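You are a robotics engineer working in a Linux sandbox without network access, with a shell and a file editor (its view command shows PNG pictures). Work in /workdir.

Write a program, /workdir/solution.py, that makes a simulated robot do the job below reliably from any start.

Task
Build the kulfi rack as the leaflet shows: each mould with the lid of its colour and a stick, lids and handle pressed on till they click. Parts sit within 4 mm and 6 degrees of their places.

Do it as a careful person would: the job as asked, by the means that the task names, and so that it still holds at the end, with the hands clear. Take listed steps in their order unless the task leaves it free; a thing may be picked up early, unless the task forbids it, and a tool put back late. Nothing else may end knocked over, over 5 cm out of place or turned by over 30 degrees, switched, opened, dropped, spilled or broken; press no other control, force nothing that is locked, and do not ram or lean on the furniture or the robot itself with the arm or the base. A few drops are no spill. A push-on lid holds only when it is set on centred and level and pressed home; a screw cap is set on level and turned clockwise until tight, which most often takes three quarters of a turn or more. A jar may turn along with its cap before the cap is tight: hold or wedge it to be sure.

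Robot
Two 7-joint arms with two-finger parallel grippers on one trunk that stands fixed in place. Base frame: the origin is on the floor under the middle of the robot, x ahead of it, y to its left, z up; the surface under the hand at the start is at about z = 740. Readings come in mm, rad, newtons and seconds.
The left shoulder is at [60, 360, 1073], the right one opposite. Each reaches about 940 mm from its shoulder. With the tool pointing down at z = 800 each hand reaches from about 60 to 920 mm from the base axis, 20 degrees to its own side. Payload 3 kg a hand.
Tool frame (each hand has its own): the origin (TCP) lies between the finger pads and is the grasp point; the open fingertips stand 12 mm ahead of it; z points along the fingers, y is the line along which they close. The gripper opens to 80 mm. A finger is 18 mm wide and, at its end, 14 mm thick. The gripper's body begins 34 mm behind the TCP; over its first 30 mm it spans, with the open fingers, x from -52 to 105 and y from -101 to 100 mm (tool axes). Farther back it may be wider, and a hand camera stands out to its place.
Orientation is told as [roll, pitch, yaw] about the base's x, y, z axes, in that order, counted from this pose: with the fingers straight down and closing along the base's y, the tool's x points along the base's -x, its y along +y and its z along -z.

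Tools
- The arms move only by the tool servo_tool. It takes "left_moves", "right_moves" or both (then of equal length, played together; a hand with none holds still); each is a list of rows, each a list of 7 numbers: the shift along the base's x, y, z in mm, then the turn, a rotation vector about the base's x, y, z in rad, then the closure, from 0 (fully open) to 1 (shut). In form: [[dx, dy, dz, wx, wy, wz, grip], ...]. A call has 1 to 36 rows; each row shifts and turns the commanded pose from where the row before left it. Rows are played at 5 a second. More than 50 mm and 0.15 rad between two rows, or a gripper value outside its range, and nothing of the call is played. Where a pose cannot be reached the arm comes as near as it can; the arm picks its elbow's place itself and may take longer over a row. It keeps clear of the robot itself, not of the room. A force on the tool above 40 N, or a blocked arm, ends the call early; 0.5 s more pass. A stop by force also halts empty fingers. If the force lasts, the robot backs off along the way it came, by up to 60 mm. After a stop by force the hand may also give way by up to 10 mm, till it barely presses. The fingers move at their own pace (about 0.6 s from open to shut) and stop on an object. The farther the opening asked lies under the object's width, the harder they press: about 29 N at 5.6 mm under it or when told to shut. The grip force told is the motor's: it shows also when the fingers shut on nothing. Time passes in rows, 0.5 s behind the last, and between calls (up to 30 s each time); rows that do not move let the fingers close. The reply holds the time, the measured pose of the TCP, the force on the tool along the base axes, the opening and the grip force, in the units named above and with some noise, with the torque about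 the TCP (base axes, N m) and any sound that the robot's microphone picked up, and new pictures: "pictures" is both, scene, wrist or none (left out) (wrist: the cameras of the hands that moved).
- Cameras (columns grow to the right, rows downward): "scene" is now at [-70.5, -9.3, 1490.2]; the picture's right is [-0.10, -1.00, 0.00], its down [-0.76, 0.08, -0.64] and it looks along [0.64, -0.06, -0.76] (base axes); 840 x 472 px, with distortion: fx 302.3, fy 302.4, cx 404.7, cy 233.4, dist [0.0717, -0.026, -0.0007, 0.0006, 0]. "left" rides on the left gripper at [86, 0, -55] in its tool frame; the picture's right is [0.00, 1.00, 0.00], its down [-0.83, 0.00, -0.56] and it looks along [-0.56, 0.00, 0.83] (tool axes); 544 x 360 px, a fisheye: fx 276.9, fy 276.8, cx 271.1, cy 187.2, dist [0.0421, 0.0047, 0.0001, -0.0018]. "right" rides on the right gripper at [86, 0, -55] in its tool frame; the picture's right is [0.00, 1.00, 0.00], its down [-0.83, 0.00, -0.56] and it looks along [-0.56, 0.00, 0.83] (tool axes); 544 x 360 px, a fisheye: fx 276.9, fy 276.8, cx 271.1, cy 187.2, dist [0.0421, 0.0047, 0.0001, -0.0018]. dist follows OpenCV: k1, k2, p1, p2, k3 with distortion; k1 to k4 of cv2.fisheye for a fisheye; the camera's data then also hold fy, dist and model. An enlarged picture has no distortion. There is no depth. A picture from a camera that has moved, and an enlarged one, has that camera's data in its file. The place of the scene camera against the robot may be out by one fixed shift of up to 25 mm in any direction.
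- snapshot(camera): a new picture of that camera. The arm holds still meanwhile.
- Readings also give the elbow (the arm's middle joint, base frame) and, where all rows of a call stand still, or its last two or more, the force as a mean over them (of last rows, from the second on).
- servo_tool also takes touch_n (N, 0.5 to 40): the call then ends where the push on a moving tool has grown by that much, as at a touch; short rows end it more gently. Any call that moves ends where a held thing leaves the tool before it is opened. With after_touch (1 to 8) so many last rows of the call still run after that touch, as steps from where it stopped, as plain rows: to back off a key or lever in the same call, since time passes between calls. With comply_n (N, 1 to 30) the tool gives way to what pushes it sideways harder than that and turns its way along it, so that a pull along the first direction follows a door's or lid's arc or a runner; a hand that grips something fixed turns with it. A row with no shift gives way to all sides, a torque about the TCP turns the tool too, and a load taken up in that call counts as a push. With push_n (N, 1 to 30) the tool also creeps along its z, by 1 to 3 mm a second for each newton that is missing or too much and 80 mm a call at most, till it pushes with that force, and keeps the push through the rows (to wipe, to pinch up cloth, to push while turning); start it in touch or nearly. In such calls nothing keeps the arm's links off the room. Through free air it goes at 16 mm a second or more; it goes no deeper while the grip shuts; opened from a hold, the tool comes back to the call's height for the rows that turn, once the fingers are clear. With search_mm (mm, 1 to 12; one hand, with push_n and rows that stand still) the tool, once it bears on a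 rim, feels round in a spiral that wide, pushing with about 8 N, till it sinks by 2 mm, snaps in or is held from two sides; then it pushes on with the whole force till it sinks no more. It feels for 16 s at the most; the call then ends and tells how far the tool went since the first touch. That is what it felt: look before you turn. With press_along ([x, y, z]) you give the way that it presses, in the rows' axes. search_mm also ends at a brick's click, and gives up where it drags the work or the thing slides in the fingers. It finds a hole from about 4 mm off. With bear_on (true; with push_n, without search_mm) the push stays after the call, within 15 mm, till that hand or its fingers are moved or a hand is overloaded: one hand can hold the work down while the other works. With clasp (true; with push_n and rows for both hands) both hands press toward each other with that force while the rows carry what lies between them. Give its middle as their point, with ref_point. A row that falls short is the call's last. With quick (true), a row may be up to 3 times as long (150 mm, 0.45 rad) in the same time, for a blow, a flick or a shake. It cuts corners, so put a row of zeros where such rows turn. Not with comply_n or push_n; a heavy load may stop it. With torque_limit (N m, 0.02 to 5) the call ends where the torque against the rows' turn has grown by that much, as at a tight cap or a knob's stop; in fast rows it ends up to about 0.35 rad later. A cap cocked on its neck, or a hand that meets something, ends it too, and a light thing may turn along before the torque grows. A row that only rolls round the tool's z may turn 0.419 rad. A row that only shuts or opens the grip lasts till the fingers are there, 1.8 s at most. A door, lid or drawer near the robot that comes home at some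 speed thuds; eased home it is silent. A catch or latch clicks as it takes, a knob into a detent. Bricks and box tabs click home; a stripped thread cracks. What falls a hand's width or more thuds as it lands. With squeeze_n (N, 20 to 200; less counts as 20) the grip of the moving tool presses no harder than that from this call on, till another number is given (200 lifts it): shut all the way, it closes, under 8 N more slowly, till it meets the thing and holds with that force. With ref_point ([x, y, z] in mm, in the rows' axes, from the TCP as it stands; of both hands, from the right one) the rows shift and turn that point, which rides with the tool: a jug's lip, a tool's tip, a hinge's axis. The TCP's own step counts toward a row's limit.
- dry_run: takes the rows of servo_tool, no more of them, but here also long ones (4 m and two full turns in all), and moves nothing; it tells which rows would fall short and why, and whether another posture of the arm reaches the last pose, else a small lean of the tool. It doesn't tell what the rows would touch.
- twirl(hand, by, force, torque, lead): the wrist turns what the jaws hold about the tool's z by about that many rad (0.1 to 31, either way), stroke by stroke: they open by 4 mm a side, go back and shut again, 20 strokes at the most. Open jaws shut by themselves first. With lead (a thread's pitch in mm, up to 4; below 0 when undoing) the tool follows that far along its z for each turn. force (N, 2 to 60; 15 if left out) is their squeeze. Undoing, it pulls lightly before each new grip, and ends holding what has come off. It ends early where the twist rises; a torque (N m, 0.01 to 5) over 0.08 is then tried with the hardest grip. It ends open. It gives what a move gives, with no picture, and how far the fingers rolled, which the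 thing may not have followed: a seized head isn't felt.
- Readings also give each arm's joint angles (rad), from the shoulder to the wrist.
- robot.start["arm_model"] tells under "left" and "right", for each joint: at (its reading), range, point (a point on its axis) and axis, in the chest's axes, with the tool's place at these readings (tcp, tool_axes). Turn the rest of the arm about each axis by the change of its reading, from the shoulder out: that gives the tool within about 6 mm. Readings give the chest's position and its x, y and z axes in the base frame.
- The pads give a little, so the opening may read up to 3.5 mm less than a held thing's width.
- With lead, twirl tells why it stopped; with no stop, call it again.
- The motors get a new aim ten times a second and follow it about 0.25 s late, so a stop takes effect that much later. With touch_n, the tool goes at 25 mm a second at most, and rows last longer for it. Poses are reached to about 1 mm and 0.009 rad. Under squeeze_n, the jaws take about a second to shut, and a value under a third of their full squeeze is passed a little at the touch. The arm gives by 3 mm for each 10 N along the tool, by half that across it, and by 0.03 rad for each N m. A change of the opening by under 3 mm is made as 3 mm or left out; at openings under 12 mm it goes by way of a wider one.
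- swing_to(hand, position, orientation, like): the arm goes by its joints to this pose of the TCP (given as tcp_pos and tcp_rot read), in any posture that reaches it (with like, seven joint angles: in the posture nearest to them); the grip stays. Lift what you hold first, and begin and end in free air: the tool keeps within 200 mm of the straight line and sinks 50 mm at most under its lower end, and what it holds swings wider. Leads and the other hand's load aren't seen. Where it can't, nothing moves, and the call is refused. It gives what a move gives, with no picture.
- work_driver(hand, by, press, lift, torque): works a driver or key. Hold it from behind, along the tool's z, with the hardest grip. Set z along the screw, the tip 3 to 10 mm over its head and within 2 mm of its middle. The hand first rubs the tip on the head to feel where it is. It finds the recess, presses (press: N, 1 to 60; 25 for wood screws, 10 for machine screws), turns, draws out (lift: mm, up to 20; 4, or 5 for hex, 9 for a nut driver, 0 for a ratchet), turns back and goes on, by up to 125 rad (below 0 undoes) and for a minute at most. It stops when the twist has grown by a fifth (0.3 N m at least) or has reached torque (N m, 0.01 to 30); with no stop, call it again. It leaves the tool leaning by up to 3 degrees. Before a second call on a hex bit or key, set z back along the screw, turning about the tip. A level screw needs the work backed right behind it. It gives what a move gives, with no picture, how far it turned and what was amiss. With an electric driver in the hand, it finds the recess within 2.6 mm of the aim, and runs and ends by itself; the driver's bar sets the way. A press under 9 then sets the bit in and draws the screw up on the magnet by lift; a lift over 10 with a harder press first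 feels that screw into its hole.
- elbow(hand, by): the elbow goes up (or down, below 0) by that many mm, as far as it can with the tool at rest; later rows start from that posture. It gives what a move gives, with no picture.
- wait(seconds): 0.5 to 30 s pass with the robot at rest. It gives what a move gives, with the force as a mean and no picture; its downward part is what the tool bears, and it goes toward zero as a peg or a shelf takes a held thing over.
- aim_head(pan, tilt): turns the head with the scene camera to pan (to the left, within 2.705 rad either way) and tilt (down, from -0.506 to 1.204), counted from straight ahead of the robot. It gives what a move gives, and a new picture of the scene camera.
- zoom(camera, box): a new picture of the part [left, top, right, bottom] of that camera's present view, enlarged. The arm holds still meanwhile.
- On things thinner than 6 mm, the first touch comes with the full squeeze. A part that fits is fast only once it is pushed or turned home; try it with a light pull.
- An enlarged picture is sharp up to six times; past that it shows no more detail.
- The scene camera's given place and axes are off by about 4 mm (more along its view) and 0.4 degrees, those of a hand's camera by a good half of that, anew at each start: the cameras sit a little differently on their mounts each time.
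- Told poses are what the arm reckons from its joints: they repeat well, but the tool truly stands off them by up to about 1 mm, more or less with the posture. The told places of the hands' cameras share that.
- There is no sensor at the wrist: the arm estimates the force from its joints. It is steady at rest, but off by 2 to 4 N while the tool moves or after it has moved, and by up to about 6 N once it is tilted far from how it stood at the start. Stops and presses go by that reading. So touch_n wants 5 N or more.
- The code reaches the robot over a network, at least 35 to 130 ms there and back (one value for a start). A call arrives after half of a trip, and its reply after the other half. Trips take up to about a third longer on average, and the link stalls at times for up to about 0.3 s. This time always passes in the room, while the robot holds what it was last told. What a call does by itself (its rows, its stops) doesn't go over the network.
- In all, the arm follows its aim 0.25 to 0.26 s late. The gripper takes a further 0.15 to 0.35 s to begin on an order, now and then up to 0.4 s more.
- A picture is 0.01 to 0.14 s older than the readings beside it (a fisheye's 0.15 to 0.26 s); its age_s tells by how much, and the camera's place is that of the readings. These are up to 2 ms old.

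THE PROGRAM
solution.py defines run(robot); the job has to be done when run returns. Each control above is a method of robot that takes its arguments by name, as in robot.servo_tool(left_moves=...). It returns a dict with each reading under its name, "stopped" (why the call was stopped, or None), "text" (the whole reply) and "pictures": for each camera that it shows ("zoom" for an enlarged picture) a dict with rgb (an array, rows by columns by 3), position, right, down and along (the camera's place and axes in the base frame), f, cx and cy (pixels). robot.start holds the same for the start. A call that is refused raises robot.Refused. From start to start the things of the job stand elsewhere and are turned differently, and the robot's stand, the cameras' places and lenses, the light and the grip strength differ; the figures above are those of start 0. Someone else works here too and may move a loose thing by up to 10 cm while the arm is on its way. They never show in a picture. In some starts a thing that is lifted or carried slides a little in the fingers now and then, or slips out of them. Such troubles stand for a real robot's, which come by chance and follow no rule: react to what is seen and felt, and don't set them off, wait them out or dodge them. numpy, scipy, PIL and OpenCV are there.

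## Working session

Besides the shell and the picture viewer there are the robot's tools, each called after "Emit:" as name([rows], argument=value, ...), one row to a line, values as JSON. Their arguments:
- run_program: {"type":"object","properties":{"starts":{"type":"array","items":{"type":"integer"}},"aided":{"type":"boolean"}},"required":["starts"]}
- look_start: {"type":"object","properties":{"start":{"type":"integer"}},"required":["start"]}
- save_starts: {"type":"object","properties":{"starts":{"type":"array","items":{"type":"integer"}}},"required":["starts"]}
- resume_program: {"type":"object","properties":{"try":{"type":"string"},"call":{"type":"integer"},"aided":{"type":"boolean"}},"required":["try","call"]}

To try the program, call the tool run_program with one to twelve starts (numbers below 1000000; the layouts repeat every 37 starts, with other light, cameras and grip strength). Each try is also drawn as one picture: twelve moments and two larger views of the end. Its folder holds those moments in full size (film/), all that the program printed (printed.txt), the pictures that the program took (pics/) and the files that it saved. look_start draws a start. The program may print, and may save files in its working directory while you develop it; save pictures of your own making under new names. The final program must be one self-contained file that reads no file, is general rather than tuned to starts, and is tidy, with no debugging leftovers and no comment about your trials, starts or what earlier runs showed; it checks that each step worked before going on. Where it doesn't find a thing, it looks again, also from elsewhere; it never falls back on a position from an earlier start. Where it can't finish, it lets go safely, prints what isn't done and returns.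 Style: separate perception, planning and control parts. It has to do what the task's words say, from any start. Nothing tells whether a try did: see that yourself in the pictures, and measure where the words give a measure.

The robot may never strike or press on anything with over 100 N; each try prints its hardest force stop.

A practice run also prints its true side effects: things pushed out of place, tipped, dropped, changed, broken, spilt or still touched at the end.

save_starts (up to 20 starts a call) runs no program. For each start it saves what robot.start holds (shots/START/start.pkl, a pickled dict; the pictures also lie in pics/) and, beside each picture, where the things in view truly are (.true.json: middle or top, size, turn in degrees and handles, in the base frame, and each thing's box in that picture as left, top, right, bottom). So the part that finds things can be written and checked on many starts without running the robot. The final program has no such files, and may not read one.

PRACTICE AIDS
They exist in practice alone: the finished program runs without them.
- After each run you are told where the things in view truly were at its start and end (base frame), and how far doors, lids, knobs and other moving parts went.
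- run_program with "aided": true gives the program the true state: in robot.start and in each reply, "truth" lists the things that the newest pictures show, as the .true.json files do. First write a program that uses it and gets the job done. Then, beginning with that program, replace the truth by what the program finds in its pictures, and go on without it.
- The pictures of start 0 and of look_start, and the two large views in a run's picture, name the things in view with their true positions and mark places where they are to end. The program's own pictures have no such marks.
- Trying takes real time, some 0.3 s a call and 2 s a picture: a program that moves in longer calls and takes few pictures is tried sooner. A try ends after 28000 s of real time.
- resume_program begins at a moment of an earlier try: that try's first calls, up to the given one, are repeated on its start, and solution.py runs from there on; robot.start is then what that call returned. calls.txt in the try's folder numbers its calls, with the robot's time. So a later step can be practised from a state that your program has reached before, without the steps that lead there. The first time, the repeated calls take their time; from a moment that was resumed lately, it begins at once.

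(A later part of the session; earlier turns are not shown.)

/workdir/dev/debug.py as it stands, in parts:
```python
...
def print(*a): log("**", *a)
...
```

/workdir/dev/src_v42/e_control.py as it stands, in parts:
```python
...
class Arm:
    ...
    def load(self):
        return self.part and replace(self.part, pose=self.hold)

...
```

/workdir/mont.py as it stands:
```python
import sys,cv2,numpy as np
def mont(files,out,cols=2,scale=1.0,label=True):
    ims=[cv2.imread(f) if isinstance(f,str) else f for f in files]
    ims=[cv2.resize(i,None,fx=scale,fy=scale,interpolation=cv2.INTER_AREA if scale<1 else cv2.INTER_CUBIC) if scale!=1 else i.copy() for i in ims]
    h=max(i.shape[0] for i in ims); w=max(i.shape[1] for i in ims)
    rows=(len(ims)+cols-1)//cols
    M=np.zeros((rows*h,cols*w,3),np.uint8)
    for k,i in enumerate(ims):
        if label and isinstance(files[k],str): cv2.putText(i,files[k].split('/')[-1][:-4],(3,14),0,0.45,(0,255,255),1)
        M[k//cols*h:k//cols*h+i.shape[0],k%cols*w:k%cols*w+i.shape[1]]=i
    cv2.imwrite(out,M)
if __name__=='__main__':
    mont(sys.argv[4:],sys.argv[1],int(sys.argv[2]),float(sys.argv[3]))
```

```bash
cd /workdir; sed -n 310,450p src/d_plan.py; cat src/g_handle.py
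```

```text
    [grip for x in (0, -54, 54)
     for grip in grips_on(DECK, upright(x, 0, 4, np.pi / 2), [(x, 0, 0), (x, 0, 5)], 14.3, 30,
                          np.arange(-35, 36, 3.5), slants=True, cost=abs(x) / 3)],
    spins(180), [DECK_FLAT], depth=18, hover=50)
MOULDS = Kind(
    MOULD,
    grips_on_axis(MOULD, 36, 0, 58, 35, 58, BY_THE_FOOT, passes=True, cost=10)
    + grips_on_axis(MOULD, 74, 60, 85, 41, 62, FROM_THE_TOP, shallow=8)
    + grips_on_axis(MOULD, 74, 60, 85, 41, 62, FROM_THE_SIDE, shallow=8, cost=LAST_RESORT),
    spins(7.5), [MOULD_STANDING, MOULD_LYING], depth=53, hover=85)
LIDS = Kind(
    LID,
    grips_on_axis(LID, 6, 0, 11, 47, 64, range(-119, 120, 7))
    + grips_on_axis(LID, 6, 0, 11, 47, 64, range(152, 209, 7), passes=True),
    spins(7.5), [LID_FLAT], depth=8, hover=50, slack=4, snaps=True)
STICKS = Kind(
    STICK,
    grips_on_axis(STICK, 117, 0, 125, STICK_WIDTH, 22)
    + grips_on_axis(STICK, 75, 0, 125, STICK_WIDTH, 22, range(-91, 92, 14), cost=25),
    np.vstack([spins(7.5), spins(7.5) @ make_pose((0, 0, 125), (np.pi, 0, 0))]),
    [STICK_LYING], depth=91, hover=125, slack=8)
HANDLES = Kind(
    HANDLE,
    grips_on(HANDLE, upright(0, 0, BAR_HEIGHT), BAR, 15.3, 36, (-14, -7, 0, 7, 14), (-24, 24))
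    + grips_on(HANDLE, upright(0, 0, BAR_HEIGHT), BAR, 15.3, 30, (-14, 0, 14),
               (-90, -82, -68, -54, -40, 40, 54, 68, 82, 90))
    + [grip for turn in (-np.pi / 2, np.pi / 2)
       for grip in grips_on(HANDLE, upright(PIN_PLACES[1], 0, 12, turn), SOCKET, 17.6, 34,
                            (-105, -90, -75, 75, 90, 105))],
    spins(180), [HANDLE_STANDING, HANDLE_LYING], depth=14, hover=45, slack=7, snaps=True)
KINDS = {kind.shape: kind for kind in (POSTS, DECKS, MOULDS, LIDS, STICKS, HANDLES)}


@dataclass
class Reach:
    """A tool pose at a part, the way by which the open hand leaves, and the part's spin."""
    cost: float
    tool: np.ndarray
    way: np.ndarray
    spin: np.ndarray


def way_in(thing, reach):
    """The pose from which a hand closes in on a part, and the one from which it looks first."""
    level = reach.tool[2, 3]
    clear = max(thing.points[:, 2].max() - level, 0) + 22 if reach.way is UP else SWEEP
    entry = shifted(reach.tool, clear * reach.way)
    return entry, raised(entry, max(level + 45 + 0.45 * span_of(thing) - entry[2, 3], 0))


def spun_tools(side, kind, pose, tool_in_part):
    """The tool's poses for all spins of a part at this pose, and their strain, also lifted."""
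    tools = pose @ kind.spins @ tool_in_part
    costs = np.maximum(strain(side, tools), strain(side, raised(tools, 90)))
    if kind.shape.round:
        costs[abs(tools[:, 2, 1]) > 0.08] = np.inf
    sight = unit(tools[:, :3, :3] @ HAND_CAMERA + 40 * UP)
    return costs + excess((0.5 - sight[:, 2]) / 0.17), tools


def reach_for(side, grip, obstacles, cost, tool, spin):
    """The reach at this tool pose, by the less crowded of the ways that are open to it."""
    along = -tool[:3, 2]
    ways = [along] if abs(tool[2, 1]) > 0.45 else [UP, along][:1 + grip.slants]
    costs = [cost + obstacles.crowding(side, tool, grip.opening, way) + 3 * (way is not UP)
             for way in ways]
    return Reach(min(costs), tool, ways[np.argmin(costs)], spin)


def plan_picks(side, kind, grip, pose, obstacles):
    """The reaches that take a part with this grip, the fingers clear of what it rests on."""
    def work_out(cost, tool, spin):
        rise = unit(UP - tool[2, 1] * tool[:3, 1])
        lack = (0.5 if grip.width < 20 else 1.5) - plane_gaps(tool, grip.opening)[0]
        for height in max(lack, 0) / max(rise[2], 0.3) + np.arange(0, 9, 2):
            lifted = shifted(tool, height * rise)
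            if obstacles.hand_gaps(lifted, grip.opening)[0] > 2:
                break
        bite = grip.bite(np.linalg.inv(pose @ spin) @ lifted)
        if bite < 0.6:
            return None
        return reach_for(side, grip, obstacles, cost + excess((7 - bite) / 1.7), lifted, spin)

    return best_first(zip(*spun_tools(side, kind, pose, grip.pose), kind.spins), work_out)


def plan_placings(side, kind, grip, hold, start, goal, obstacles):
    """The reaches that bring a part, held so, to its goal from this pose of the tool."""
    def work_out(cost, tool, spin):
        on_the_way = between(side, raised(start, 80), raised(tool, 60), (0.25, 0.5, 0.75))
        cost += min(strain(side, on_the_way).max(), 60) / 3
        return reach_for(side, grip, obstacles, cost, tool, spin)

    costs, tools = spun_tools(side, kind, goal, np.linalg.inv(hold))
    costs += abs(heading(side, tools) - heading(side, start))
    return best_first(zip(costs, tools, kind.spins), work_out)


@dataclass
class Transfer:
    """A way to take a thing, and to bring it to a goal: its seat, or a place to put it aside."""
    cost: float
    thing: Thing
    side: str
    grip: Grip
    pick: Reach
    goal: np.ndarray = None
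    place: Reach = None
    aside: bool = False

    @property
    def hold(self):
        return np.linalg.inv(self.pick.tool) @ self.thing.pose @ self.pick.spin


class Pickup:
    """Plans what can be done with a thing where it is. Grips that failed before cost more."""

    def __init__(self, thing, obstacles, failures):
        self.thing, self.kind = thing, KINDS[thing.shape]
        self.obstacles, self.failures = obstacles, failures
        self.taking = functools.cache(self._taking)
        self.options = [(grip.cost + self.least_strain(side, grip, thing.pose), side, grip)
                        for side in SIDES for grip in self.kind.grips]

    def least_strain(self, side, grip, pose):
        return spun_tools(side, self.kind, pose, grip.pose)[0].min()

    def _taking(self, side, grip):
        pick = next(plan_picks(side, self.kind, grip, self.thing.pose, self.obstacles), None)
        more = grip.cost + 8 * self.failures[self.thing, side, grip]
        return pick and Transfer(pick.cost + more, self.thing, side, grip, pick)

    def takings(self):
        """The ways to take the thing, with no goal yet, the best first."""
        return best_first(self.options, lambda _, side, grip: self.taking(side, grip))

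    def transfers(self, goal, onward=0.0):
        """The transfers to a goal, the best first. A mere rest has the cost of going onward."""
        def placer(side, grip):
            return (OTHER[side], self.kind.top_grips[0]) if grip.passes else (side, grip)
# ======================================================================================
# Handling parts
# ======================================================================================

# Where a stick is tried, off the middle of its hole: along the pads and across them.
DABS = [(0, 0), (3.5, 0), (-3.5, 0), (0, 3.5), (0, -3.5), (7, 0), (-7, 0)]


@contextlib.contextmanager
def trying(name):
    """Tells of a setback and goes on, unless the held part is gone."""
    try:
        yield
    except Slip:
        raise
    except Setback as why:
        print(f"{name}: {why}")


class Handler:
    """Takes parts, carries them and sets them down, and checks each move by sight and by touch."""

    def __init__(self, crew, observer):
        self.crew, self.observer, self.world = crew, observer, crew.world

    # ------------------------------------------------------------ taking

    def pick(self, plan):
        """Measures a thing from close by, takes it as planned and lifts it clear."""
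        arm, thing, grip = self.crew.take(plan.side), plan.thing, plan.grip
        arm.opening = max(grip.opening, 50)
        self.crew.travel(way_in(thing, plan.pick)[1])
        self.observer.sight(thing, 8 if thing.carrier else 13)
        spun = replace(KINDS[thing.shape], spins=plan.pick.spin[None])
        reach = next(plan_picks(arm.side, spun, grip, thing.pose, self.crew.obstacles(thing)), None)
        if reach is None:
            raise Setback(f"the fingers have no room at the {thing.name}")
        self.crew.check_room(reach.tool)
        try:
            self.reach_in(thing, grip, reach)
            arm.grasp(thing, grip, reach.spin)
        except Setback:
            thing.miss()
            raise
        way = reach.way if reach.way[2] > 0.9 else UP
        arm.way_out = way, shifted(reach.tool, (48 if way is UP else SWEEP) * way)
        arm.withdraw()

    def reach_in(self, thing, grip, reach):
        """Brings the open fingers round a thing; round a thin one, they feel for the table."""
        arm, entry = self.crew.arm, way_in(thing, reach)[0]
        arm.opening = grip.opening
        arm.go_to(entry)
        arm.way_out = reach.way, entry
        if arm.close_in(reach.tool, touch=10, step=5, way=reach.way):
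            arm.move(shifted(arm.pose, 0.7 * reach.way), step=5)
        elif plane_gaps(reach.tool, grip.opening)[0] < 1:
            arm.feel_for_table(reach.tool)
        else:
            arm.go_to(reach.tool, within=0.8)
        if (arm.ahead_of(reach.tool, reach.way) > 3
                and grip.bite(np.linalg.inv(thing.pose @ reach.spin) @ arm.pose) < 1):
            raise Setback(f"the fingers met something on the way to the {thing.name}")

    def hand_over(self):
        """Passes the held part to the other hand, which takes it from its top."""
        giver, taker, part = self.crew.arm, self.crew.other, self.crew.arm.part
        self.crew.untwist()
        self.observer.look_at_hold()
        for give, take, grip in at_most(30, plan_handovers(giver.side, giver.load, giver.grip)):
            entry = take @ make_pose((0, 0, -SWEEP))
            if self.crew.can_travel(give) and taker.reaches([entry, take]):
                break
        else:
            raise Setback("the hands can't meet")
        self.crew.travel(give)
        giver.go_to(give)
        rest, part.pose = upright(*part.middle[:2], TABLE), giver.carried.pose
        try:
            taker.opening = grip.opening
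            taker.go_to(entry)
            taker.way_out = -take[:3, 2], entry
            taker.close_in(take, touch=10, step=5, way=-take[:3, 2])
            taker.go_to(take)
            taker.grasp(part, grip, np.eye(4))
            giver.let_go(rest)
            giver.way_out = -give[:3, 2], give @ make_pose((0, 0, -SWEEP))
            giver.withdraw()
        finally:
            part.pose = rest
            self.crew.separate()

    # ------------------------------------------------------------ raking

    def rake(self, thing):
        """Gives a thing a push with the held stick and looks where it went; tells if it could."""
        arm = self.crew.arm
        for stroke, *_ in at_most(6, Raking(self.world, thing, arm.part, arm.side,
                                            arm.hold).series()):
            start = stroke.tool(arm.hold)
            if self.crew.can_travel(raised(start, RAKE_HOVER), start, shifted(start, stroke.shift)):
                break
        else:
            return False
        self.crew.travel(raised(start, RAKE_HOVER))
        self.observer.look_at_hold()
        start = stroke.tool(arm.hold)
        arm.go_to(raised(start, RAKE_HOVER))
        arm.way_out = UP, arm.aim
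        try:
            arm.close_in(raised(start, 4), touch=7, step=5)
            arm.feel_for_table(start)
            if arm.ahead_of(start) > 6:
                raise Setback(f"the stick met something on the way to the {thing.name}")
            arm.close_in(shifted(arm.aim, stroke.shift), touch=7, step=1, way=-stroke.way)
            thing.pose = stroke.after.pose
            arm.move(shifted(arm.aim, -4 * stroke.way), step=5)
        finally:
            thing.miss()
        self.observer.find_missing()
        return True

    # ------------------------------------------------------------ setting down

    def placing(self, goal, hover, spin=None):
        """A reach that brings the held part to a goal, with this spin or the best."""
        arm, kind = self.crew.arm, KINDS[self.crew.arm.part.shape]
        spun = kind if spin is None else replace(kind, spins=spin[None])
        for reach in at_most(8, plan_placings(arm.side, spun, arm.grip, arm.hold, arm.aim, goal,
                                              self.crew.obstacles())):
            if spin is not None or self.crew.can_travel(raised(reach.tool, hover), reach.tool):
                return reach
        raise Setback(f"the {arm.part.name} can't be set there as it is held")

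    def put_in(self, seat):
        """Sets the held part in its seat, lets go and checks that it stays there."""
        arm, thing = self.crew.arm, self.crew.arm.part
        for _ in range(3):
            with trying(seat.name):
                arm.withdraw()
                self.observer.find_missing()
                reach = self.hover_over(seat)
                self.insert(seat.kind, reach.tool)
                break
        else:
            raise Setback(f"the {thing.name} is not in")
        self.release(reach, seat.pose())
        if thing.lost or not thing.is_at(seat.pose()):
            raise Setback(f"the {thing.name} did not stay in its seat")
        seat.part, thing.carrier = thing, seat.bearers[0].carrier or seat.bearers[0]

    def hover_over(self, seat):
        """Holds the part over its seat and measures both; gives the reach that joins them."""
        if not seat.ready:
            raise Setback("what is to bear it is out of place")
        reach = self.placing(seat.pose(), seat.kind.hover)
        self.crew.travel(raised(reach.tool, seat.kind.hover))
        if seat.kind is HANDLES:
            self.observer.look_at_hold()
            self.observer.check_rack()
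        else:
            self.observer.line_up(seat.bearers, seat.spots())
        return self.placing(seat.pose(), seat.kind.hover, reach.spin)

    def insert(self, kind, goal):
        """Lowers the held part into its seat, feeling for it if need be, and presses it home."""
        arm = self.crew.arm
        self.crew.check_room(goal)
        arm.go_to(raised(goal, kind.depth + 6), within=0.5)
        arm.way_out, arm.snapped = (UP, raised(goal, kind.hover)), False
        way = self.thread(kind, goal) if kind.shape is STICK else UP
        if kind.depth < 25 or not arm.close_in(raised(goal, 8), touch=9, step=5, way=way):
            arm.close_in(raised(goal, -4), touch=9, step=2)
        if (arm.ahead_of(goal) > kind.slack and kind.shape is not STICK
                and not (kind.snaps and arm.snapped)):
            arm.feel_for_hole(12)
        if arm.ahead_of(goal) > kind.slack + 0.5 and not (kind.snaps and arm.snapped):
            raise Setback(f"the {arm.part.name} does not go in")
        for force in (20, 27, 33) if kind.snaps else ():
            if not arm.snapped:
                arm.close_in(raised(goal, -4 - 0.35 * force), touch=force, step=1.5)
                arm.move(raised(arm.pose, 0.5), step=5)
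        if kind.snaps and not arm.snapped:
            raise Setback(f"the {arm.part.name} does not click")
        arm.move(raised(arm.pose, 0.5), step=5)

    def thread(self, kind, goal):
        """Dabs round a hole till the held stick enters it; gives the way back from the goal.

        A stick would swivel in the fingers if it were dragged along.
        """
        arm, across = self.crew.arm, goal[:3, 1]
        for dab in DABS @ np.array([np.cross(across, UP), across]):
            over = shifted(raised(goal, kind.depth + 6), dab)
            if dab.any():
                arm.move(raised(arm.aim, -arm.ahead_of(over)), step=5)
                arm.go_to(over, within=0.5)
            if not arm.close_in(raised(over, -18), touch=6, step=2):
                return unit(arm.aim[:3, 3] - goal[:3, 3])
        raise Setback("the stick does not find its hole")

    def release(self, reach, pose):
        """Lets the held part go at this pose, draws back and looks where it is."""
        arm, thing = self.crew.arm, self.crew.arm.part
        arm.let_go(pose)
        entry, lookout = way_in(thing, replace(reach, tool=arm.aim))
        arm.way_out = reach.way, entry
        arm.withdraw()
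        arm.move(lookout, step=20)
        if not self.observer.sees_in_place(thing):
            thing.miss()
            self.observer.find_missing()

    def put_down(self, pose):
        """Sets the held part down outside the rack."""
        arm, hover = self.crew.arm, KINDS[self.crew.arm.part.shape].hover
        reach = self.placing(pose, hover)
        self.crew.travel(raised(reach.tool, hover))
        self.observer.look_at_hold()
        reach = self.placing(pose, hover, reach.spin)
        self.crew.check_room(reach.tool)
        arm.go_to(raised(reach.tool, 40))
        arm.way_out = UP, arm.aim
        if not arm.close_in(raised(reach.tool, 6), touch=9, step=5):
            arm.close_in(raised(reach.tool, -4), touch=7, step=2)
        if arm.ahead_of(reach.tool) > 14:
            raise Setback(f"something is in the way of the {arm.part.name}")
        arm.move(raised(arm.pose, 0.5), step=5)
        self.release(reach, pose)

    def free_hand(self):
        """Draws the working hand back, and puts what it holds where it was or on a free place."""
        arm, thing = self.crew.arm, self.crew.arm.part
        with contextlib.suppress(Setback):
            arm.withdraw()
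        if arm.part:
            free = rest_poses(self.world, thing, thing.pose, self.crew.obstacles())
            for pose in [thing.pose, *free[:6]]:
                with contextlib.suppress(Setback):
                    if arm.part:
                        self.put_down(pose)
        if arm.part:
            self.put_back()

    def put_back(self):
        """Lowers the held part where it was taken, by touch alone."""
        arm, thing = self.crew.arm, self.crew.arm.part
        with contextlib.suppress(Setback):
            taken_at = thing.pose @ np.linalg.inv(arm.first_hold)
            self.crew.travel(raised(taken_at, KINDS[thing.shape].hover))
        if arm.part:
            with contextlib.suppress(Slip):
                arm.close_in(ON_TABLE, touch=8, step=5)
                arm.let_go(arm.carried.pose)
                thing.miss()
        self.crew.rise()
```

```bash
cd /workdir; P=runs/042_start150/pics; python3 mont.py /tmp/m.png 4 0.65 $P/084_zoom.png $P/097_left.png $P/100_zoom.png $P/104_zoom.png $P/163_left.png $P/166_zoom.png $P/196_left.png $P/200_zoom.png $P/225_left.png $P/229_zoom.png $P/254_left.png $P/257_zoom.png $P/281_left.png $P/304_left.png $P/328_left.png $P/332_zoom.png; python3 -c "
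import cv2; print(cv2.imread('/tmp/m.png').shape)"
```

```text
(1416, 1416, 3)
```

View /tmp/m.png

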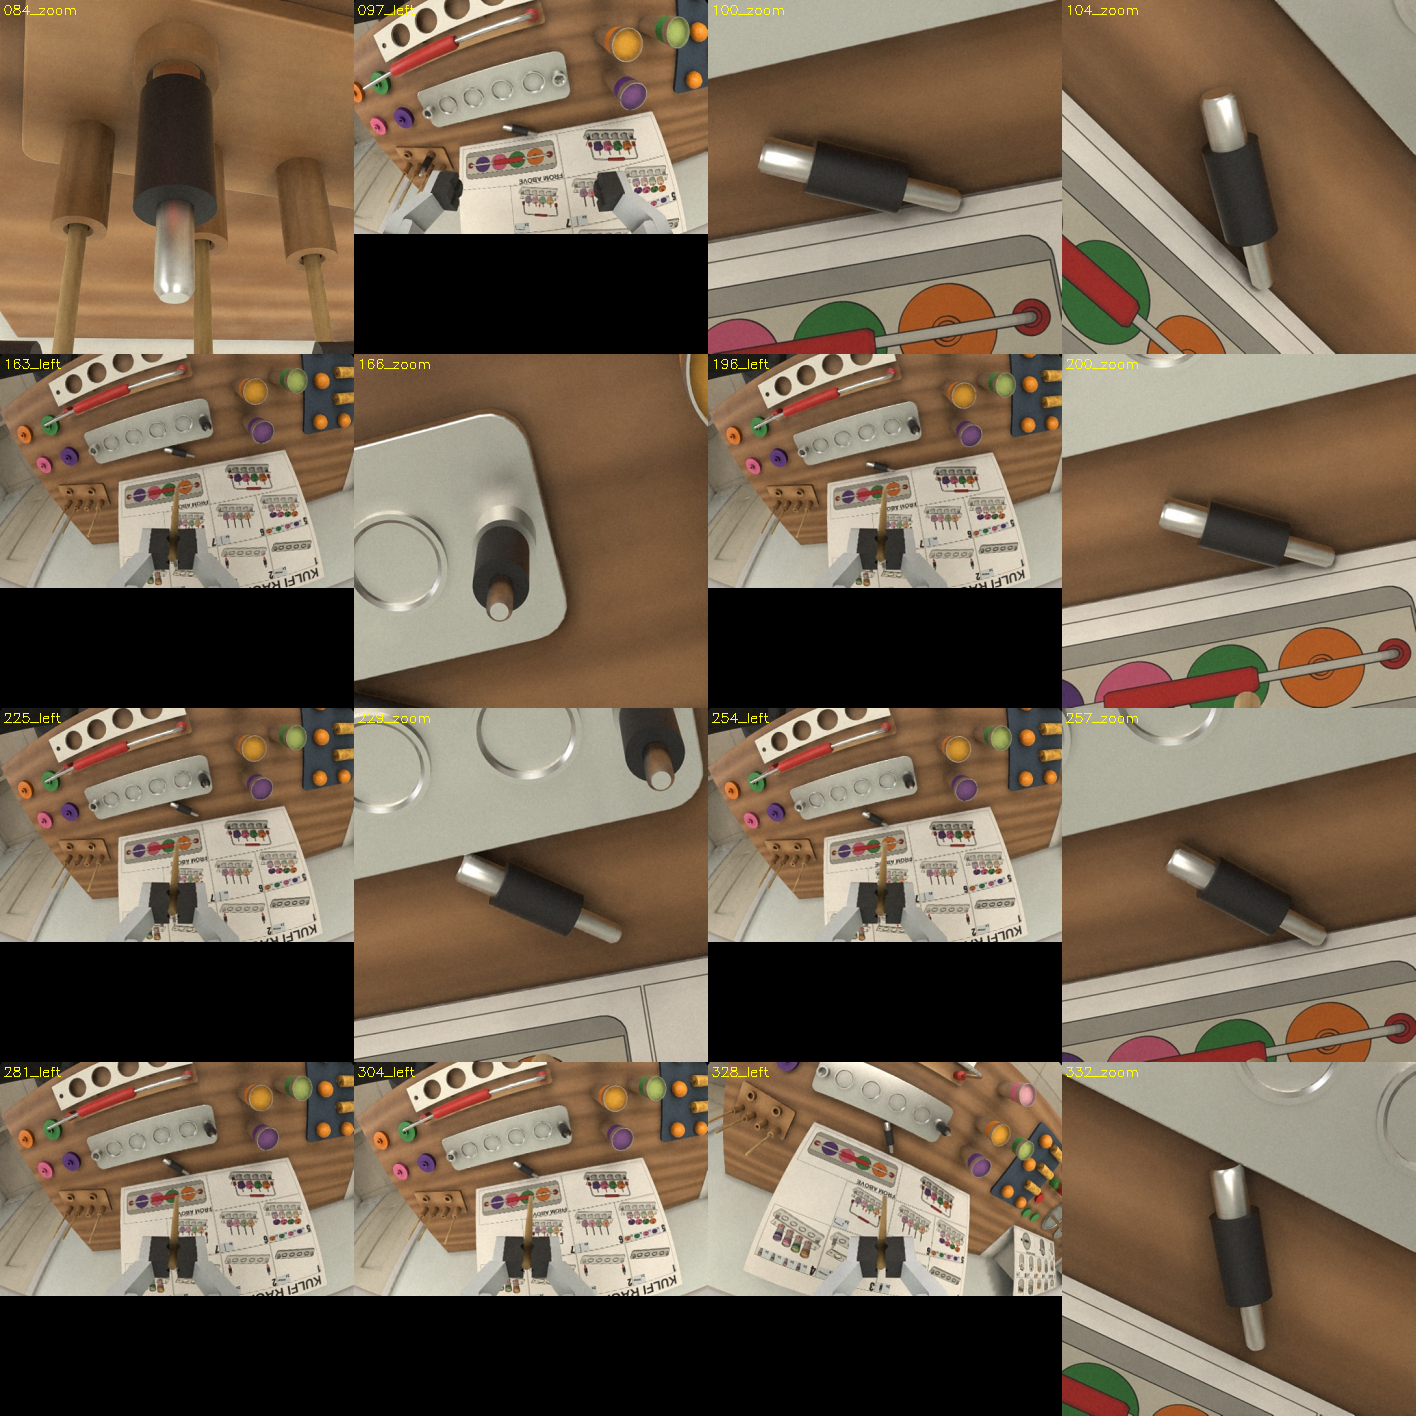

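```bash
cd /workdir/dev; cat w141.py; echo ------; cat t59.py; echo -----; cat x_resume.py x_world141.py; echo ----; cat debug.py | head -150; python3 -c "
import json
for f in ('scene.json','leaf37.json','world141.json'):
    d=json.load(open(f)); print(f,type(d),str(d)[:500])"
```

```text
from util import *
S=module()
W=json.load(open('/workdir/dev/world141.json'))
SH={'tray':S.TRAY,'deck':S.DECK,'handle':S.HANDLE,'base':S.BASE,'leaflet':S.LEAFLET,'prop':S.LEAFLET_PROP,'holder':S.HOLDER,'post':S.POST,'stick':S.STICK,'mould':S.MOULD,'lid':S.LID}
def world141(nsticks=2):
    w=S.World()
    for n,c,p,car in W['things']: w.add(n,SH[n.split()[-1]],np.array(p),c)
    w.wall=np.array(W['wall']); w.borders=np.array(W['borders'])
    steps=S.leaflet_steps(w); used=[]
    for seat in sum(steps[:4],[])+steps[4][:nsticks]:
        t=next(t for t in seat.choices if t not in used); used.append(t)
        t.pose=seat.pose(); seat.part=t; t.carrier=seat.bearers[0].carrier or seat.bearers[0]
    return w,steps
def view(n,side='right',run='037_start141'):
    f=glob.glob(f'/workdir/runs/{run}/pics/{n:03d}_*.png')[0]
    p=load(f); return S.View(p,np.array(W['corr'][side]))
------
from w141 import *
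from collections import Counter
import time
w,steps=world141(2)
sticks=w.all_of(S.STICK); L=w.all_of(S.LEAFLET)[0].pose; B=w.all_of(S.BASE)[0].pose
def lie(F,x,y,a): return F@S.upright(x,y,-740,a*S.DEG)@S.STICK_LYING.rest
sticks[3].pose=S.raised(sticks[3].pose,-3000); sticks[3].carrier=None
st=sticks[2]; st.carrier=None
for name,pose in [('leaf',lie(L,94,-4,0)),('leaf0',lie(L,94,1,0)),('leafmid',lie(L,0,-2.5,0)),('leafleft',lie(L,-100,-2.5,0)),('base',lie(B,70,54,9)),('base0',lie(B,0,44.5,0)),('mid',lie(B,0,95,0)),('diag',lie(B,20,95,40))]:
    st.pose=pose; t0=time.time()
    print('==',name,'free',S.is_free(st,S.Obstacles(w,st)))
    for side in ('right',):
        plans=S.Pickup(sticks[1],S.Obstacles(w,sticks[1]),Counter()).takings()
        plan=next(p for p in plans if p.side==side)
        for out in S.at_most(2,S.Raking(w,st,sticks[1],side,plan.hold).series()):
            print('  ',*['[c%.0f at %s way %.0f len %d lean %.0f -> %s]'%(k.cost,S.inside_frame(B,k.contact).round()[:2],np.degrees(np.arctan2(*(k.way@B[:3,:2])[::-1])),k.length,S.lean_of(k.rake)/S.DEG,S.inside_frame(B,k.after.middle).round()[:2]) for k in out])
    print('   t %.1f'%(time.time()-t0))
-----


# ---- practice only: goes on from a rack that lacks two sticks
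SH = {'tray': TRAY, 'deck': DECK, 'handle': HANDLE, 'base': BASE, 'leaflet': LEAFLET, 'prop': LEAFLET_PROP, 'holder': HOLDER, 'post': POST, 'stick': STICK, 'mould': MOULD, 'lid': LID}
RNG = np.random.default_rng(int(time.time() * 1000) % 2 ** 31)
_init = Builder.__init__
def init(self, robot):
    start = dict(robot.start); pics = {}
    for cam in ("scene", "left", "right"):
        out = robot.snapshot(camera=cam); pics[cam] = out["pictures"][cam]
    start.update({k: v for k, v in out.items() if k != "pictures"}); start["pictures"] = pics; start.setdefault("arm_model", ARM_MODEL)
    robot.start = start
    _init(self, robot)
Builder.__init__ = init
def in_base(p): return inside_frame(STATE["world"].all_of(BASE)[0].pose, p).round().astype(int)
def direction(t): L = np.linalg.inv(STATE["world"].all_of(BASE)[0].pose) @ t.pose; return round(np.degrees(np.arctan2(L[1, 2], L[0, 2])) % 180)
def _where(self, out, t, e):
    key = t.name.split()[-1]
    T = [u for u in STATE["truth"] if u["name"].endswith(key) and t.colour in u["name"]]
    u = min(T, key=lambda u: np.linalg.norm(u["centre"] - t.middle)) if T else None
    log("** LANDED", t.name, out, in_base(t.middle), "lean %.0f" % (lean_of(t.pose) / DEG), "dir", direction(t), *(("TRUE", in_base(u["centre"]), u["tilt"]) if u else ()))
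    WORLDS.append([(o.name, o.pose, o.lost) for o in self.world.things] + [self.world.things.index(t)])
    pickle.dump(WORLDS, open("worlds.pkl", "wb"))
WORLDS = []
wrap_method(Observer, "locate", after=_where)
def series(self):
    for out in _series(self):
        STATE["series"] = out; yield out
Raking.series = series
_look_at_hold = Observer.look_at_hold
def look_at_hold(self):
    if traceback.extract_stack()[-2].name == "rake":
        k = STATE["series"][0]
        log("** STROKE of", len(STATE["series"]), "at", in_base(k.contact)[:2], "way %.0f" % np.degrees(wrap(np.arctan2(k.way[1], k.way[0]) - yaw_of(self.world.all_of(BASE)[0].pose))), "len", k.length, "lean %.0f" % (lean_of(k.rake) / DEG), "->", in_base(k.after.middle)[:2], direction(k.after))
    _look_at_hold(self)
Observer.look_at_hold = look_at_hold
def carry_on(self):
    while seats := self.due_seats():
        seats = [seat for seat in seats if seat.patience > 0 and seat.ready]
        if not seats: raise Setback("the next step can't be done")
        self.attempt(seats)
def drop(self, seat, x, y, h):
    plan = next(p for p in self.pickup(seat.part).takings() if self.can_do(p))
    self.handler.pick(plan); arm = self.crew.arm; thing = arm.part
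    B = self.world.all_of(BASE)[0].pose
    goal = shifted(arm.aim, carry(B, (x, y, h)) - carry(arm.carried.pose, (0, 0, 62.5)) + 62.5 * UP)
    self.crew.travel(goal)
    rows = arm.rows([shifted(arm.aim, k * RNG.normal(0, 1, 3) * 0 + k * np.r_[DRIFT[0], 0]) for k in range(1, 8)])
    for r in rows[arm.side + "_moves"]: r[6] = 1 - 14 / 80
    arm.read(arm.robot.servo_tool(**rows)); arm.aim = arm.pose
    log("** DROPPED", in_base(arm.carried.middle))
    thing.lost_at = arm.carried.middle; arm.part = None; arm.opening = 22
DRIFT = [np.zeros(2)]
def build(self):
    w = self.world; STATE.update(world=w, builder=self)
    for n, c, p, car in W141["things"]: w.add(n, SH[n.split()[-1]], np.array(p), c)
    w.wall, w.borders = np.array(W141["wall"]), np.array(W141["borders"])
    self.observer.head.shift = np.array(W141["head"])
    for s, a in self.crew.arms.items(): a.correction = np.array(W141["corr"][s])
    self.steps = leaflet_steps(w)[:5]; used = []
    for seat in sum(self.steps[:4], []) + self.steps[4][:SEATED]:
        t = next(t for t in seat.choices if t not in used); used.append(t)
        t.pose = seat.pose(); seat.part = t; t.carrier = seat.bearers[0].carrier or seat.bearers[0]
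    for t, at in zip(w.all_of(STICK)[SEATED:], [(700, -80, 900), (760, -80, 900)]): t.lost_at = np.array(at, float)
    carry_on(self)
    for n in range(ROUNDS):
        for seat in self.seats: seat.patience = 10
        self.observer.sweeps = 0
        a = RNG.uniform(0, 2 * np.pi); DRIFT[0] = RNG.uniform(0, 5) * np.array([np.cos(a), np.sin(a)])
        try: drop(self, self.steps[4][RNG.integers(4)], RNG.uniform(-120, 120), RNG.uniform(-10, 90), 160)
        except Setback as why: log("** drop failed", why); self.handler.free_hand()
        t0 = STATE["t"]; carry_on(self); log("** RECOVERED in %.0f s" % (STATE["t"] - t0))
Builder.build = build


ARM_MODEL = {'left': {'at': [0.35884, -0.02478, 0.1035, 2.17992, 0.00279, 0.98629, 0.45972], 'range': [[-2.86234, 2.86234], [-1.72788, 1.72788], [-2.86234, 2.86234], [0.10472, 3.03687], [-2.86234, 2.86234], [-0.57596, 3.12414], [-3.64774, 2.07694]], 'point': [[60.0, 360.0, 0.0], [60.0, 360.0, 0.0], [52.6, 362.8, 315.9], [126.5, 326.0, 317.9], [454.0, 163.1, 174.9], [454.0, 163.1, 174.9], [532.8, 124.0, 67.9]], 'axis': [[0.0, 0.0, -1.0], [0.3513, 0.9363, 0.0], [0.0233, -0.0087, -0.9997], [0.446, 0.895, 0.0026], [-0.7471, 0.3707, 0.5518], [0.4446, 0.8957, 0.0002], [-0.0002, -0.0002, 1.0]], 'slides': [False, False, False, False, False, False, False], 'tcp': [532.9, 124.0, -32.1], 'tool_axes': [[-1.0, 0.001, -0.0002], [0.001, 1.0, 0.0002], [0.0002, 0.0002, -1.0]]}, 'right': {'at': [0.01414, 0.05358, -0.01012, 2.26055, 0.00087, 0.82781, 0.00401], 'range': [[-2.86234, 2.86234], [-1.72788, 1.72788], [-2.86234, 2.86234], [0.10472, 3.03687], [-2.86234, 2.86234], [-0.57596, 3.12414], [-3.64774, 2.07694]], 'point': [[60.0, -360.0, 0.0], [60.0, -360.0, 0.0], [76.9, -359.8, 315.5], [159.3, -359.4, 311.1], [497.8, -358.2, 112.0], [497.8, -358.2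, 112.0], [585.8, -357.9, 5.0]], 'axis': [[0.0, 0.0, 1.0], [-0.0141, 0.9999, 0.0], [0.0536, 0.0008, 0.9986], [-0.0039, 1.0, -0.0005], [0.7362, 0.0025, -0.6767], [-0.0033, 1.0, 0.0001], [-0.0004, 0.0001, -1.0]], 'slides': [False, False, False, False, False, False, False], 'tcp': [585.8, -357.9, -95.0], 'tool_axes': [[-1.0, 0.0006, 0.0004], [0.0006, 1.0, 0.0001], [-0.0004, 0.0001, -1.0]]}}
W141 = {'things': [['tray', '', [[-0.7020395967770363, 0.7121379111921629, 0.0, 605.9465449205209], [-0.7121379111921629, -0.7020395967770363, 0.0, 80.68160600047008], [0.0, 0.0, 1.0000000000000002, 740.0], [0.0, 0.0, 0.0, 1.0]], None], ['deck', '', [[-0.7040906941626888, 0.7101100579441915, 0.0, 605.9465449205209], [-0.7101100579441915, -0.7040906941626888, -0.0, 80.68160600047008], [-0.0, 0.0, 1.0, 760.0], [0.0, 0.0, 0.0, 1.0]], None], ['handle', '', [[-0.7042852914048282, 0.7099167262343259, -0.0006856555651740797, 638.8688032764396], [-0.7099170572031744, -0.7042849821524713, 0.0006601564047426534, 48.383524884467], [-1.4240843823842271e-05, 0.0009516970269703052, 0.9999995470348813, 748.949256884594], [0.0, 0.0, 0.0, 1.0]], None], ['base', '', [[-0.7226479209723214, 0.691208983976738, -0.0031816323211467925, 699.0987663321279], [-0.6912087574469699, -0.7226538856639091, -0.001347280026515602, -11.976469228158514], [-0.0032304710178906126, 0.0012255630132239595, 0.9999940310083373, 740.1815441027754], [0.0, 0.0, 0.0, 1.0]], None], ['leaflet', '', [[-0.715268621744973, 0.6988254031890893, -0.005818470989346786, 880.549712490165], [-0.6987092451220329, -0.715267027669944, -0.014087934880689792, -39.135998688533896], [-0.014006767223233551, -0.006011238292612977, 0.999883830995453, 740.3354855403819], [0.0, 0.0, 0.0, 1.0]], None], ['prop', '', [[-0.715268621744973, 0.6988254031890893, -0.005818470989346786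, 880.549712490165], [-0.6987092451220329, -0.715267027669944, -0.014087934880689792, -39.135998688533896], [-0.014006767223233551, -0.006011238292612977, 0.999883830995453, 740.3354855403819], [0.0, 0.0, 0.0, 1.0]], None], ['holder', '', [[-0.3795847470804666, 0.9251569666732471, -8.246098798236808e-05, 618.5986526768185], [-0.925154578295498, -0.3795839668187588, -0.002240177005266177, -288.69094775219895], [-0.0021038162319293565, -0.0007740478613967811, 0.9999974874004287, 740.1727016800384], [0.0, 0.0, 0.0, 1.0]], None], ['post', '', [[-0.3795847470804665, 0.9251569666732471, -8.246098798236829e-05, 632.2630438838112], [-0.9251545782954977, -0.3795839668187587, -0.0022401770052661763, -255.4033043496034], [-0.002103816231929355, -0.0007740478613967811, 0.9999974874004286, 748.2484189635912], [0.0, 0.0, 0.0, 1.0]], 6], ['post', '', [[-0.3795847470804665, 0.9251569666732471, -8.246098798236829e-05, 604.9329420940178], [-0.9251545782954977, -0.3795839668187587, -0.0022401770052661763, -322.0144339868792], [-0.002103816231929355, -0.0007740478613967811, 0.9999974874004286, 748.0969441948923], [0.0, 0.0, 0.0, 1.0]], 6], ['stick', '', [[-0.3795847470804665, 0.9251569666732471, -8.246098798236829e-05, 676.1018479981894], [-0.9251545782954977, -0.3795839668187587, -0.0022401770052661763, -253.93388061303472], [-0.002103816231929355, -0.0007740478613967811, 0.9999974874004286, 748.25532574131], [0.0, 0.0, 0.0, 1.0]], 6], ['stick', '', [[-0.3795847470804665, 0.9251569666732471, -8.246098798236829e-05, 662.4367971032929], [-0.9251545782954977, -0.3795839668187587, -0.0022401770052661763, -287.2394454316726], [-0.002103816231929355, -0.0007740478613967811, 0.9999974874004286, 748.1795883569606], [0.0, 0.0, 0.0, 1.0]], 6], ['stick', '', [[-0.3795847470804665, 0.9251569666732471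, -8.246098798236829e-05, 648.7717462083959], [-0.9251545782954977, -0.3795839668187587, -0.0022401770052661763, -320.54501025031067], [-0.002103816231929355, -0.0007740478613967811, 0.9999974874004286, 748.1038509726111], [0.0, 0.0, 0.0, 1.0]], 6], ['stick', '', [[-0.3795847470804665, 0.9251569666732471, -8.246098798236829e-05, 635.1066953134991], [-0.9251545782954977, -0.3795839668187587, -0.0022401770052661763, -353.8505750689485], [-0.002103816231929355, -0.0007740478613967811, 0.9999974874004286, 748.0281135882616], [0.0, 0.0, 0.0, 1.0]], 6], ['orange mould', 'orange', [[-0.9485544010334157, 0.31661415438274526, -0.0001597643181489286, 798.2146039431665], [-0.3166135753796828, -0.948553422908944, -0.0014992574895678794, 283.2301025923185], [-0.0006262311331004112, -0.0013715437380246926, 0.9999988633505256, 740.0978725201745], [0.0, 0.0, 0.0, 1.0]], None], ['green mould', 'green', [[-0.9885983224510934, 0.15056979483472271, 0.0014469728102729157, 826.1148538443192], [-0.15057091288039867, -0.988598965424131, -0.0006969624820697121, 130.06212751938546], [0.001325534325299916, -0.0009068879575413766, 0.9999987102556607, 739.9955104264236], [0.0, 0.0, 0.0, 1.0]], None], ['pink mould', 'pink', [[-0.9785270989125989, 0.206118156516101, 0.0001491579569918412, 893.366512310472], [-0.2061181209645673, -0.9785257432583354, -0.0016401191290689305, 196.71300874055592], [-0.00019210343062214485, -0.0016356451710609512, 0.9999986438796534, 740.1223024264619], [0.0, 0.0, 0.0, 1.0]], None], ['purple mould', 'purple', [[-0.9621035320291927, 0.27267828740828015, 0.001828997824041911, 742.8887855805285], [-0.27267840418985345, -0.9621052186634995, 0.0001900235120940294, 227.80762936420564], [0.0018115036372800136, -0.00031590591577220487, 0.9999983093275833, 739.937274618213], [0.0,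 0.0, 0.0, 1.0]], None], ['orange lid', 'orange', [[-0.9713518438791348, -0.23764483006476025, -0.0007281044545377561, 415.811088225903], [0.2376447031762796, -0.9713521137169371, 0.00025735169887934975, -119.60598115218141], [-0.0007684041016690273, 7.694888025193212e-05, 0.9999997018169587, 740.0814286607824], [0.0, 0.0, 0.0, 1.0]], None], ['green lid', 'green', [[-0.9993136292651946, -0.0370373513035431, -0.0007106146936106295, 449.5968674296712], [0.03703725239860707, -0.9993138740544988, 0.00015184515461991876, -19.726312314967277], [-0.0007157510647674874, 0.00012542171678414993, 0.9999997359848684, 740.0973919008661], [0.0, 0.0, 0.0, 1.0]], None], ['pink lid', 'pink', [[-0.9449979335786567, -0.3270749469852367, -0.000940524679385186, 548.4375332896361], [0.32707471445562325, -0.9449983992952464, 0.0003955922063590803, -213.21828377974143], [-0.0010181826164393445, 6.62119766007762e-05, 0.9999994794599311, 740.1045864674669], [0.0, 0.0, 0.0, 1.0]], None], ['purple lid', 'purple', [[-0.9755697798664346, -0.21968895423848558, -0.0006066275270870469, 536.8269116864255], [0.21968906814724087, -0.9755699345322383, -0.000127174530070606, -135.21195230706175], [-0.0005638687373687816, -0.0002573370644438168, 0.9999998079148226, 740.0475781738851], [0.0, 0.0, 0.0, 1.0]], None]], 'wall': [[-0.715268621744973, -0.005818470989346631, -0.6988254031890893, 1021.712443934361], [-0.6987092451220329, -0.014087934880689951, 0.715267027669944, -183.61993827786256], [-0.014006767223233551, 0.999883830995453, 0.006011238292613199, 739.1212154052741], [0.0, 0.0, 0.0, 1.0]], 'borders': [[0.7680769696774532, -0.640357531892224, -731.8170631322039], [-0.37477948432415414, -0.9271139833535685, -111.45682626848236], [-0.6438849476930318, 0.765122326255313, 281.62757032959627], [-0.9396782134956606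, -0.34205972443654264, 324.7118197279285], [-0.7805886887494213, -0.6250450375744607, 224.2912237548202], [-0.8103223666464556, 0.5859843531294049, 352.905119204641], [0.7325211480349703, 0.6807442748062809, -828.3082248851814], [0.6534081539777254, 0.7570058020355068, -754.9193415491076], [0.5442037591276553, 0.8389530788735022, -690.5902389694742], [-0.9990500617392988, 0.043577220410476285, 396.08578418389266], [-0.9457682036052707, 0.32484227718888337, 407.8338255834213], [-0.3166136445419775, 0.948554584665451, -32.67472355615175], [0.12630299728080957, 0.9919917100852627, -399.74255099191157]], 'head': [0.14249004123564646, -2.4512717640333506, -3.5612618742886752], 'corr': {'left': [[0.9999986026186753, -0.0006367872839424561, 0.0015457239895136855, 0.7097447050391059], [0.0006412722088002746, 0.999995581411182, -0.002902744919287818, -0.7255120957391125], [-0.0015438687285418188, 0.0029037320928832285, 0.9999945923900199, -2.802641646108959], [0.0, 0.0, 0.0, 1.0]], 'right': [[0.9999992430395208, 0.0006658539008900587, -0.0010346781952965606, -0.040398694075784385], [-0.0006687992525380755, 0.9999957182242724, -0.002848901662260423, -0.8573375430244975], [0.00103277681275151, 0.002849591497758088, 0.9999954065896257, 0.10982876043908084], [0.0, 0.0, 0.0, 1.0]]}}
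----


# ---- practice logging (never part of the final program)
import builtins, json, os, pickle, time, traceback
np.set_printoptions(precision=1, suppress=True, linewidth=200)
LOG = open("log.txt", "w"); STATE = {"t": 0, "n": 0, "truth": [], "pic": 0}
def log(*a): builtins.print("%5.0f" % STATE["t"], *a, file=LOG, flush=True)
def print(*a): log("**", *a)
JOINTS = []
class Spy:
    def __init__(s, r): s.r = r; s.start = r.start; s.Refused = r.Refused
    def __getattr__(s, name):
        def call(**k):
            out = getattr(s.r, name)(**k); STATE["n"] += 1; STATE["t"] = out.get("time_s") or STATE["t"]
            if out.get("pictures"):
                T = out.get("truth") or []; STATE["truth"] = T["things"] if isinstance(T, dict) else T
                for p in out["pictures"].values(): p["_truth"] = STATE["truth"]; p["_call"] = STATE["n"]
            extra = [l for l in out["text"].split("\n") if not l.startswith(("left_", "right_", "time_s", "chest", "head pan", "pictures", "truth", "left joints", "right joints"))]
            extra = [l.replace("the force on the tool changed by as much as was asked", "TOUCH").split("; the commanded pose")[0] for l in extra if not l.startswith("stops so far")]
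            if name == "servo_tool":
                h = "left" if "left_moves" in k else "right"; JOINTS.append((STATE["n"], h, out[h + "_tcp_pos"], out[h + "_tcp_rot"], out[h + "_joint angles"], out[h + "_elbow"], out[h + "_wrist_torque"], out[h + "_finger_force"]))
                log("   #%d" % STATE["n"], h[0], len(k[h + "_moves"]), {a: b for a, b in k.items() if "moves" not in a} or "", np.array(out[h + "_tcp_pos"]), np.degrees(out[h + "_tcp_rot"]), "F", np.array(out[h + "_wrist_force"]), "gap", out[h + "_finger_gap"], *extra)
            elif name not in ("zoom", "snapshot") and "every row is in reach" not in out["text"]: log("   #%d" % STATE["n"], name, *extra)
            return out
        return call
FITS = []
_measure = measure
def measure(views, thing, freedom, others=(), tries=3):
    fit = _measure(views, thing, freedom, others, tries)
    new = replace(thing, pose=fit.pose); key = thing.name.split()[-1]
    T = [t for t in views[0].picture.get("_truth", []) if t["name"].endswith(key) and thing.colour in t["name"]]
    mid = carry(fit.pose, (0, 0, {"post": 34, "deck": 2.5, "mould": 42.5, "lid": 9.5, "stick": 62.5, "base": 13}.get(key, 0)))
    t = min(T, key=lambda t: np.linalg.norm(t["centre"] - mid)) if T else None
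    who = traceback.extract_stack()[-2].name
    log(" fit%d" % len(FITS), who, thing.name, "q%.2f" % fit.quality, "d", new.middle - thing.middle, "lean %.1f" % (lean_of(fit.pose) / DEG), "dyaw %.1f" % (wrap(yaw_of(fit.pose) - yaw_of(thing.pose)) / DEG), *(("ERR", mid - t["centre"], "tilt", t["tilt"]) if t else ()))
    FITS.append(dict(name=thing.name, colour=thing.colour, calls=[v.picture["_call"] for v in views], cams=[v.pose for v in views], positions=[np.array(v.picture["position"]) for v in views], fs=[v.picture["f"] for v in views], cxs=[(v.picture["cx"], v.picture["cy"]) for v in views], before=thing.pose, pose=fit.pose, q=fit.quality, freedom=(freedom.frame, freedom.ranges, freedom.sigmas), truth=t,
                     others=[(o.name, o.pose) for o in others], fingers=[[(f.pose, f.gap) for f in v.fingers] for v in views],
                     riders=[(o.name, np.linalg.inv(o.carrier.pose) @ o.pose) for o in STATE["world"].things if o.carrier and o.carrier.name == thing.name and o.lost_at is None]))
    return fit
def wrap_method(cls, name, before=None, after=None):
    old = getattr(cls, name)
    def new(self, *a, **k):
        if before: before(self, *a, **k)
        out = old(self, *a, **k)
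        if after: after(self, out, *a, **k)
        return out
    setattr(cls, name, new)
def tag(p): return "%s%+d%s:%.0f%s" % (p.side[0], round(np.degrees(np.arctan2(p.grip.pose[2, 0], -p.grip.pose[2, 2]))), "/" if p.pick.way[2] < 1 else "", p.cost, " ASIDE %s" % p.goal[:3, 3] if p.aside else "")
wrap_method(Builder, "build", before=lambda s: STATE.update(world=s.world, builder=s))
wrap_method(Builder, "transfer", before=lambda s, seat, p: log("STEP", seat.name, tag(p), p.thing.middle))
wrap_method(Builder, "rake_out", before=lambda s, t, p: log("** STEP RAKE", t.name, t.middle, tag(p)))
wrap_method(Handler, "hand_over", before=lambda s: log("** STEP HANDOVER"))
_series = Raking.series
def series(self):
    for out in _series(self):
        log("SERIES", *["[c%.0f at %s way %s len %d lean %.0f -> %s]" % (k.cost, k.contact, k.way * 10, k.length, lean_of(k.rake) / DEG, k.after.middle) for k in out]); yield out
Raking.series = series
wrap_method(Observer, "locate", before=lambda s, t, e: log("** locate", t.name, t.lost_at), after=lambda s, out, t, e: log("** located", t.name, out, t.middle, "lean %.0f" % (lean_of(t.pose) / DEG)))
wrap_method(Observer, "calibrate", after=lambda s, out, side, deck: log("CAL", side, s.crew.arms[side].correction[:3, 3], Rotation.from_matrix(s.crew.arms[side].correction[:3, :3]).as_rotvec() / DEG, "head", s.head.shift))
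wrap_method(Crew, "untwist", before=lambda s: log("** untwist", s.arm.side, np.degrees(s.arm.joints)))
_run = run
def run(robot):
    t0 = time.time()
    try: _run(Spy(robot))
    except Exception: log("** CRASH", traceback.format_exc()); builtins.print(traceback.format_exc()[-700:])
    pickle.dump(FITS, open("fits.pkl", "wb")); pickle.dump(JOINTS, open("joints.pkl", "wb")); log("real %.0f s" % (time.time() - t0)); LOG.close()
    builtins.print(*[l[:110] for l in open("log.txt").read().splitlines() if "**" in l][-6:], sep="\n")
scene.json <class 'dict'> {'/workdir/runs/012_start0': [-11.331394661327522, -7.012907295684325, -11.236734085234957], '/workdir/runs/012_start1': [-7.370888444927459, -18.24298906134834, -10.03610211432067], '/workdir/runs/013_start43': [-5.213021952832548, -9.48895808990126, -21.2182146466821], '/workdir/runs/013_start46': [0.40471117467359363, 7.386846789577618, -8.024990780878056], '/workdir/runs/013_start48': [-17.942499617529847, -6.660486383421471, 4.9712417035078715], '/workdir/runs/013_start53': [-1.927887954643
leaf37.json <class 'dict'> {'0': [[-0.732146686281985, 0.6811326074784135, 0.004427278618520148, 768.7331389933992], [-0.6811449663640515, -0.7321449055463308, -0.0023177746804560525, -141.95491915547012], [0.001662697574337246, -0.0047125695975403755, 0.9999875134843259, 749.5318308318368], [0.0, 0.0, 0.0, 1.0]], '1': [[-0.7042025700720921, 0.7099976121352407, -0.001459817151640767, 809.0748015084114], [-0.7099800813696032, -0.7041972597668917, -0.005873959074785893, -39.463503995095884], [-0.00519849615482425, -0.003100
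world141.json <class 'dict'> {'things': [['tray', '', [[-0.7020395967770363, 0.7121379111921629, 0.0, 605.9465449205209], [-0.7121379111921629, -0.7020395967770363, 0.0, 80.68160600047008], [0.0, 0.0, 1.0000000000000002, 740.0], [0.0, 0.0, 0.0, 1.0]], None], ['deck', '', [[-0.7040906941626888, 0.7101100579441915, 0.0, 605.9465449205209], [-0.7101100579441915, -0.7040906941626888, -0.0, 80.68160600047008], [-0.0, 0.0, 1.0, 760.0], [0.0, 0.0, 0.0, 1.0]], None], ['handle', '', [[-0.7042852914048282, 0.7099167262343259, -0.0006
```

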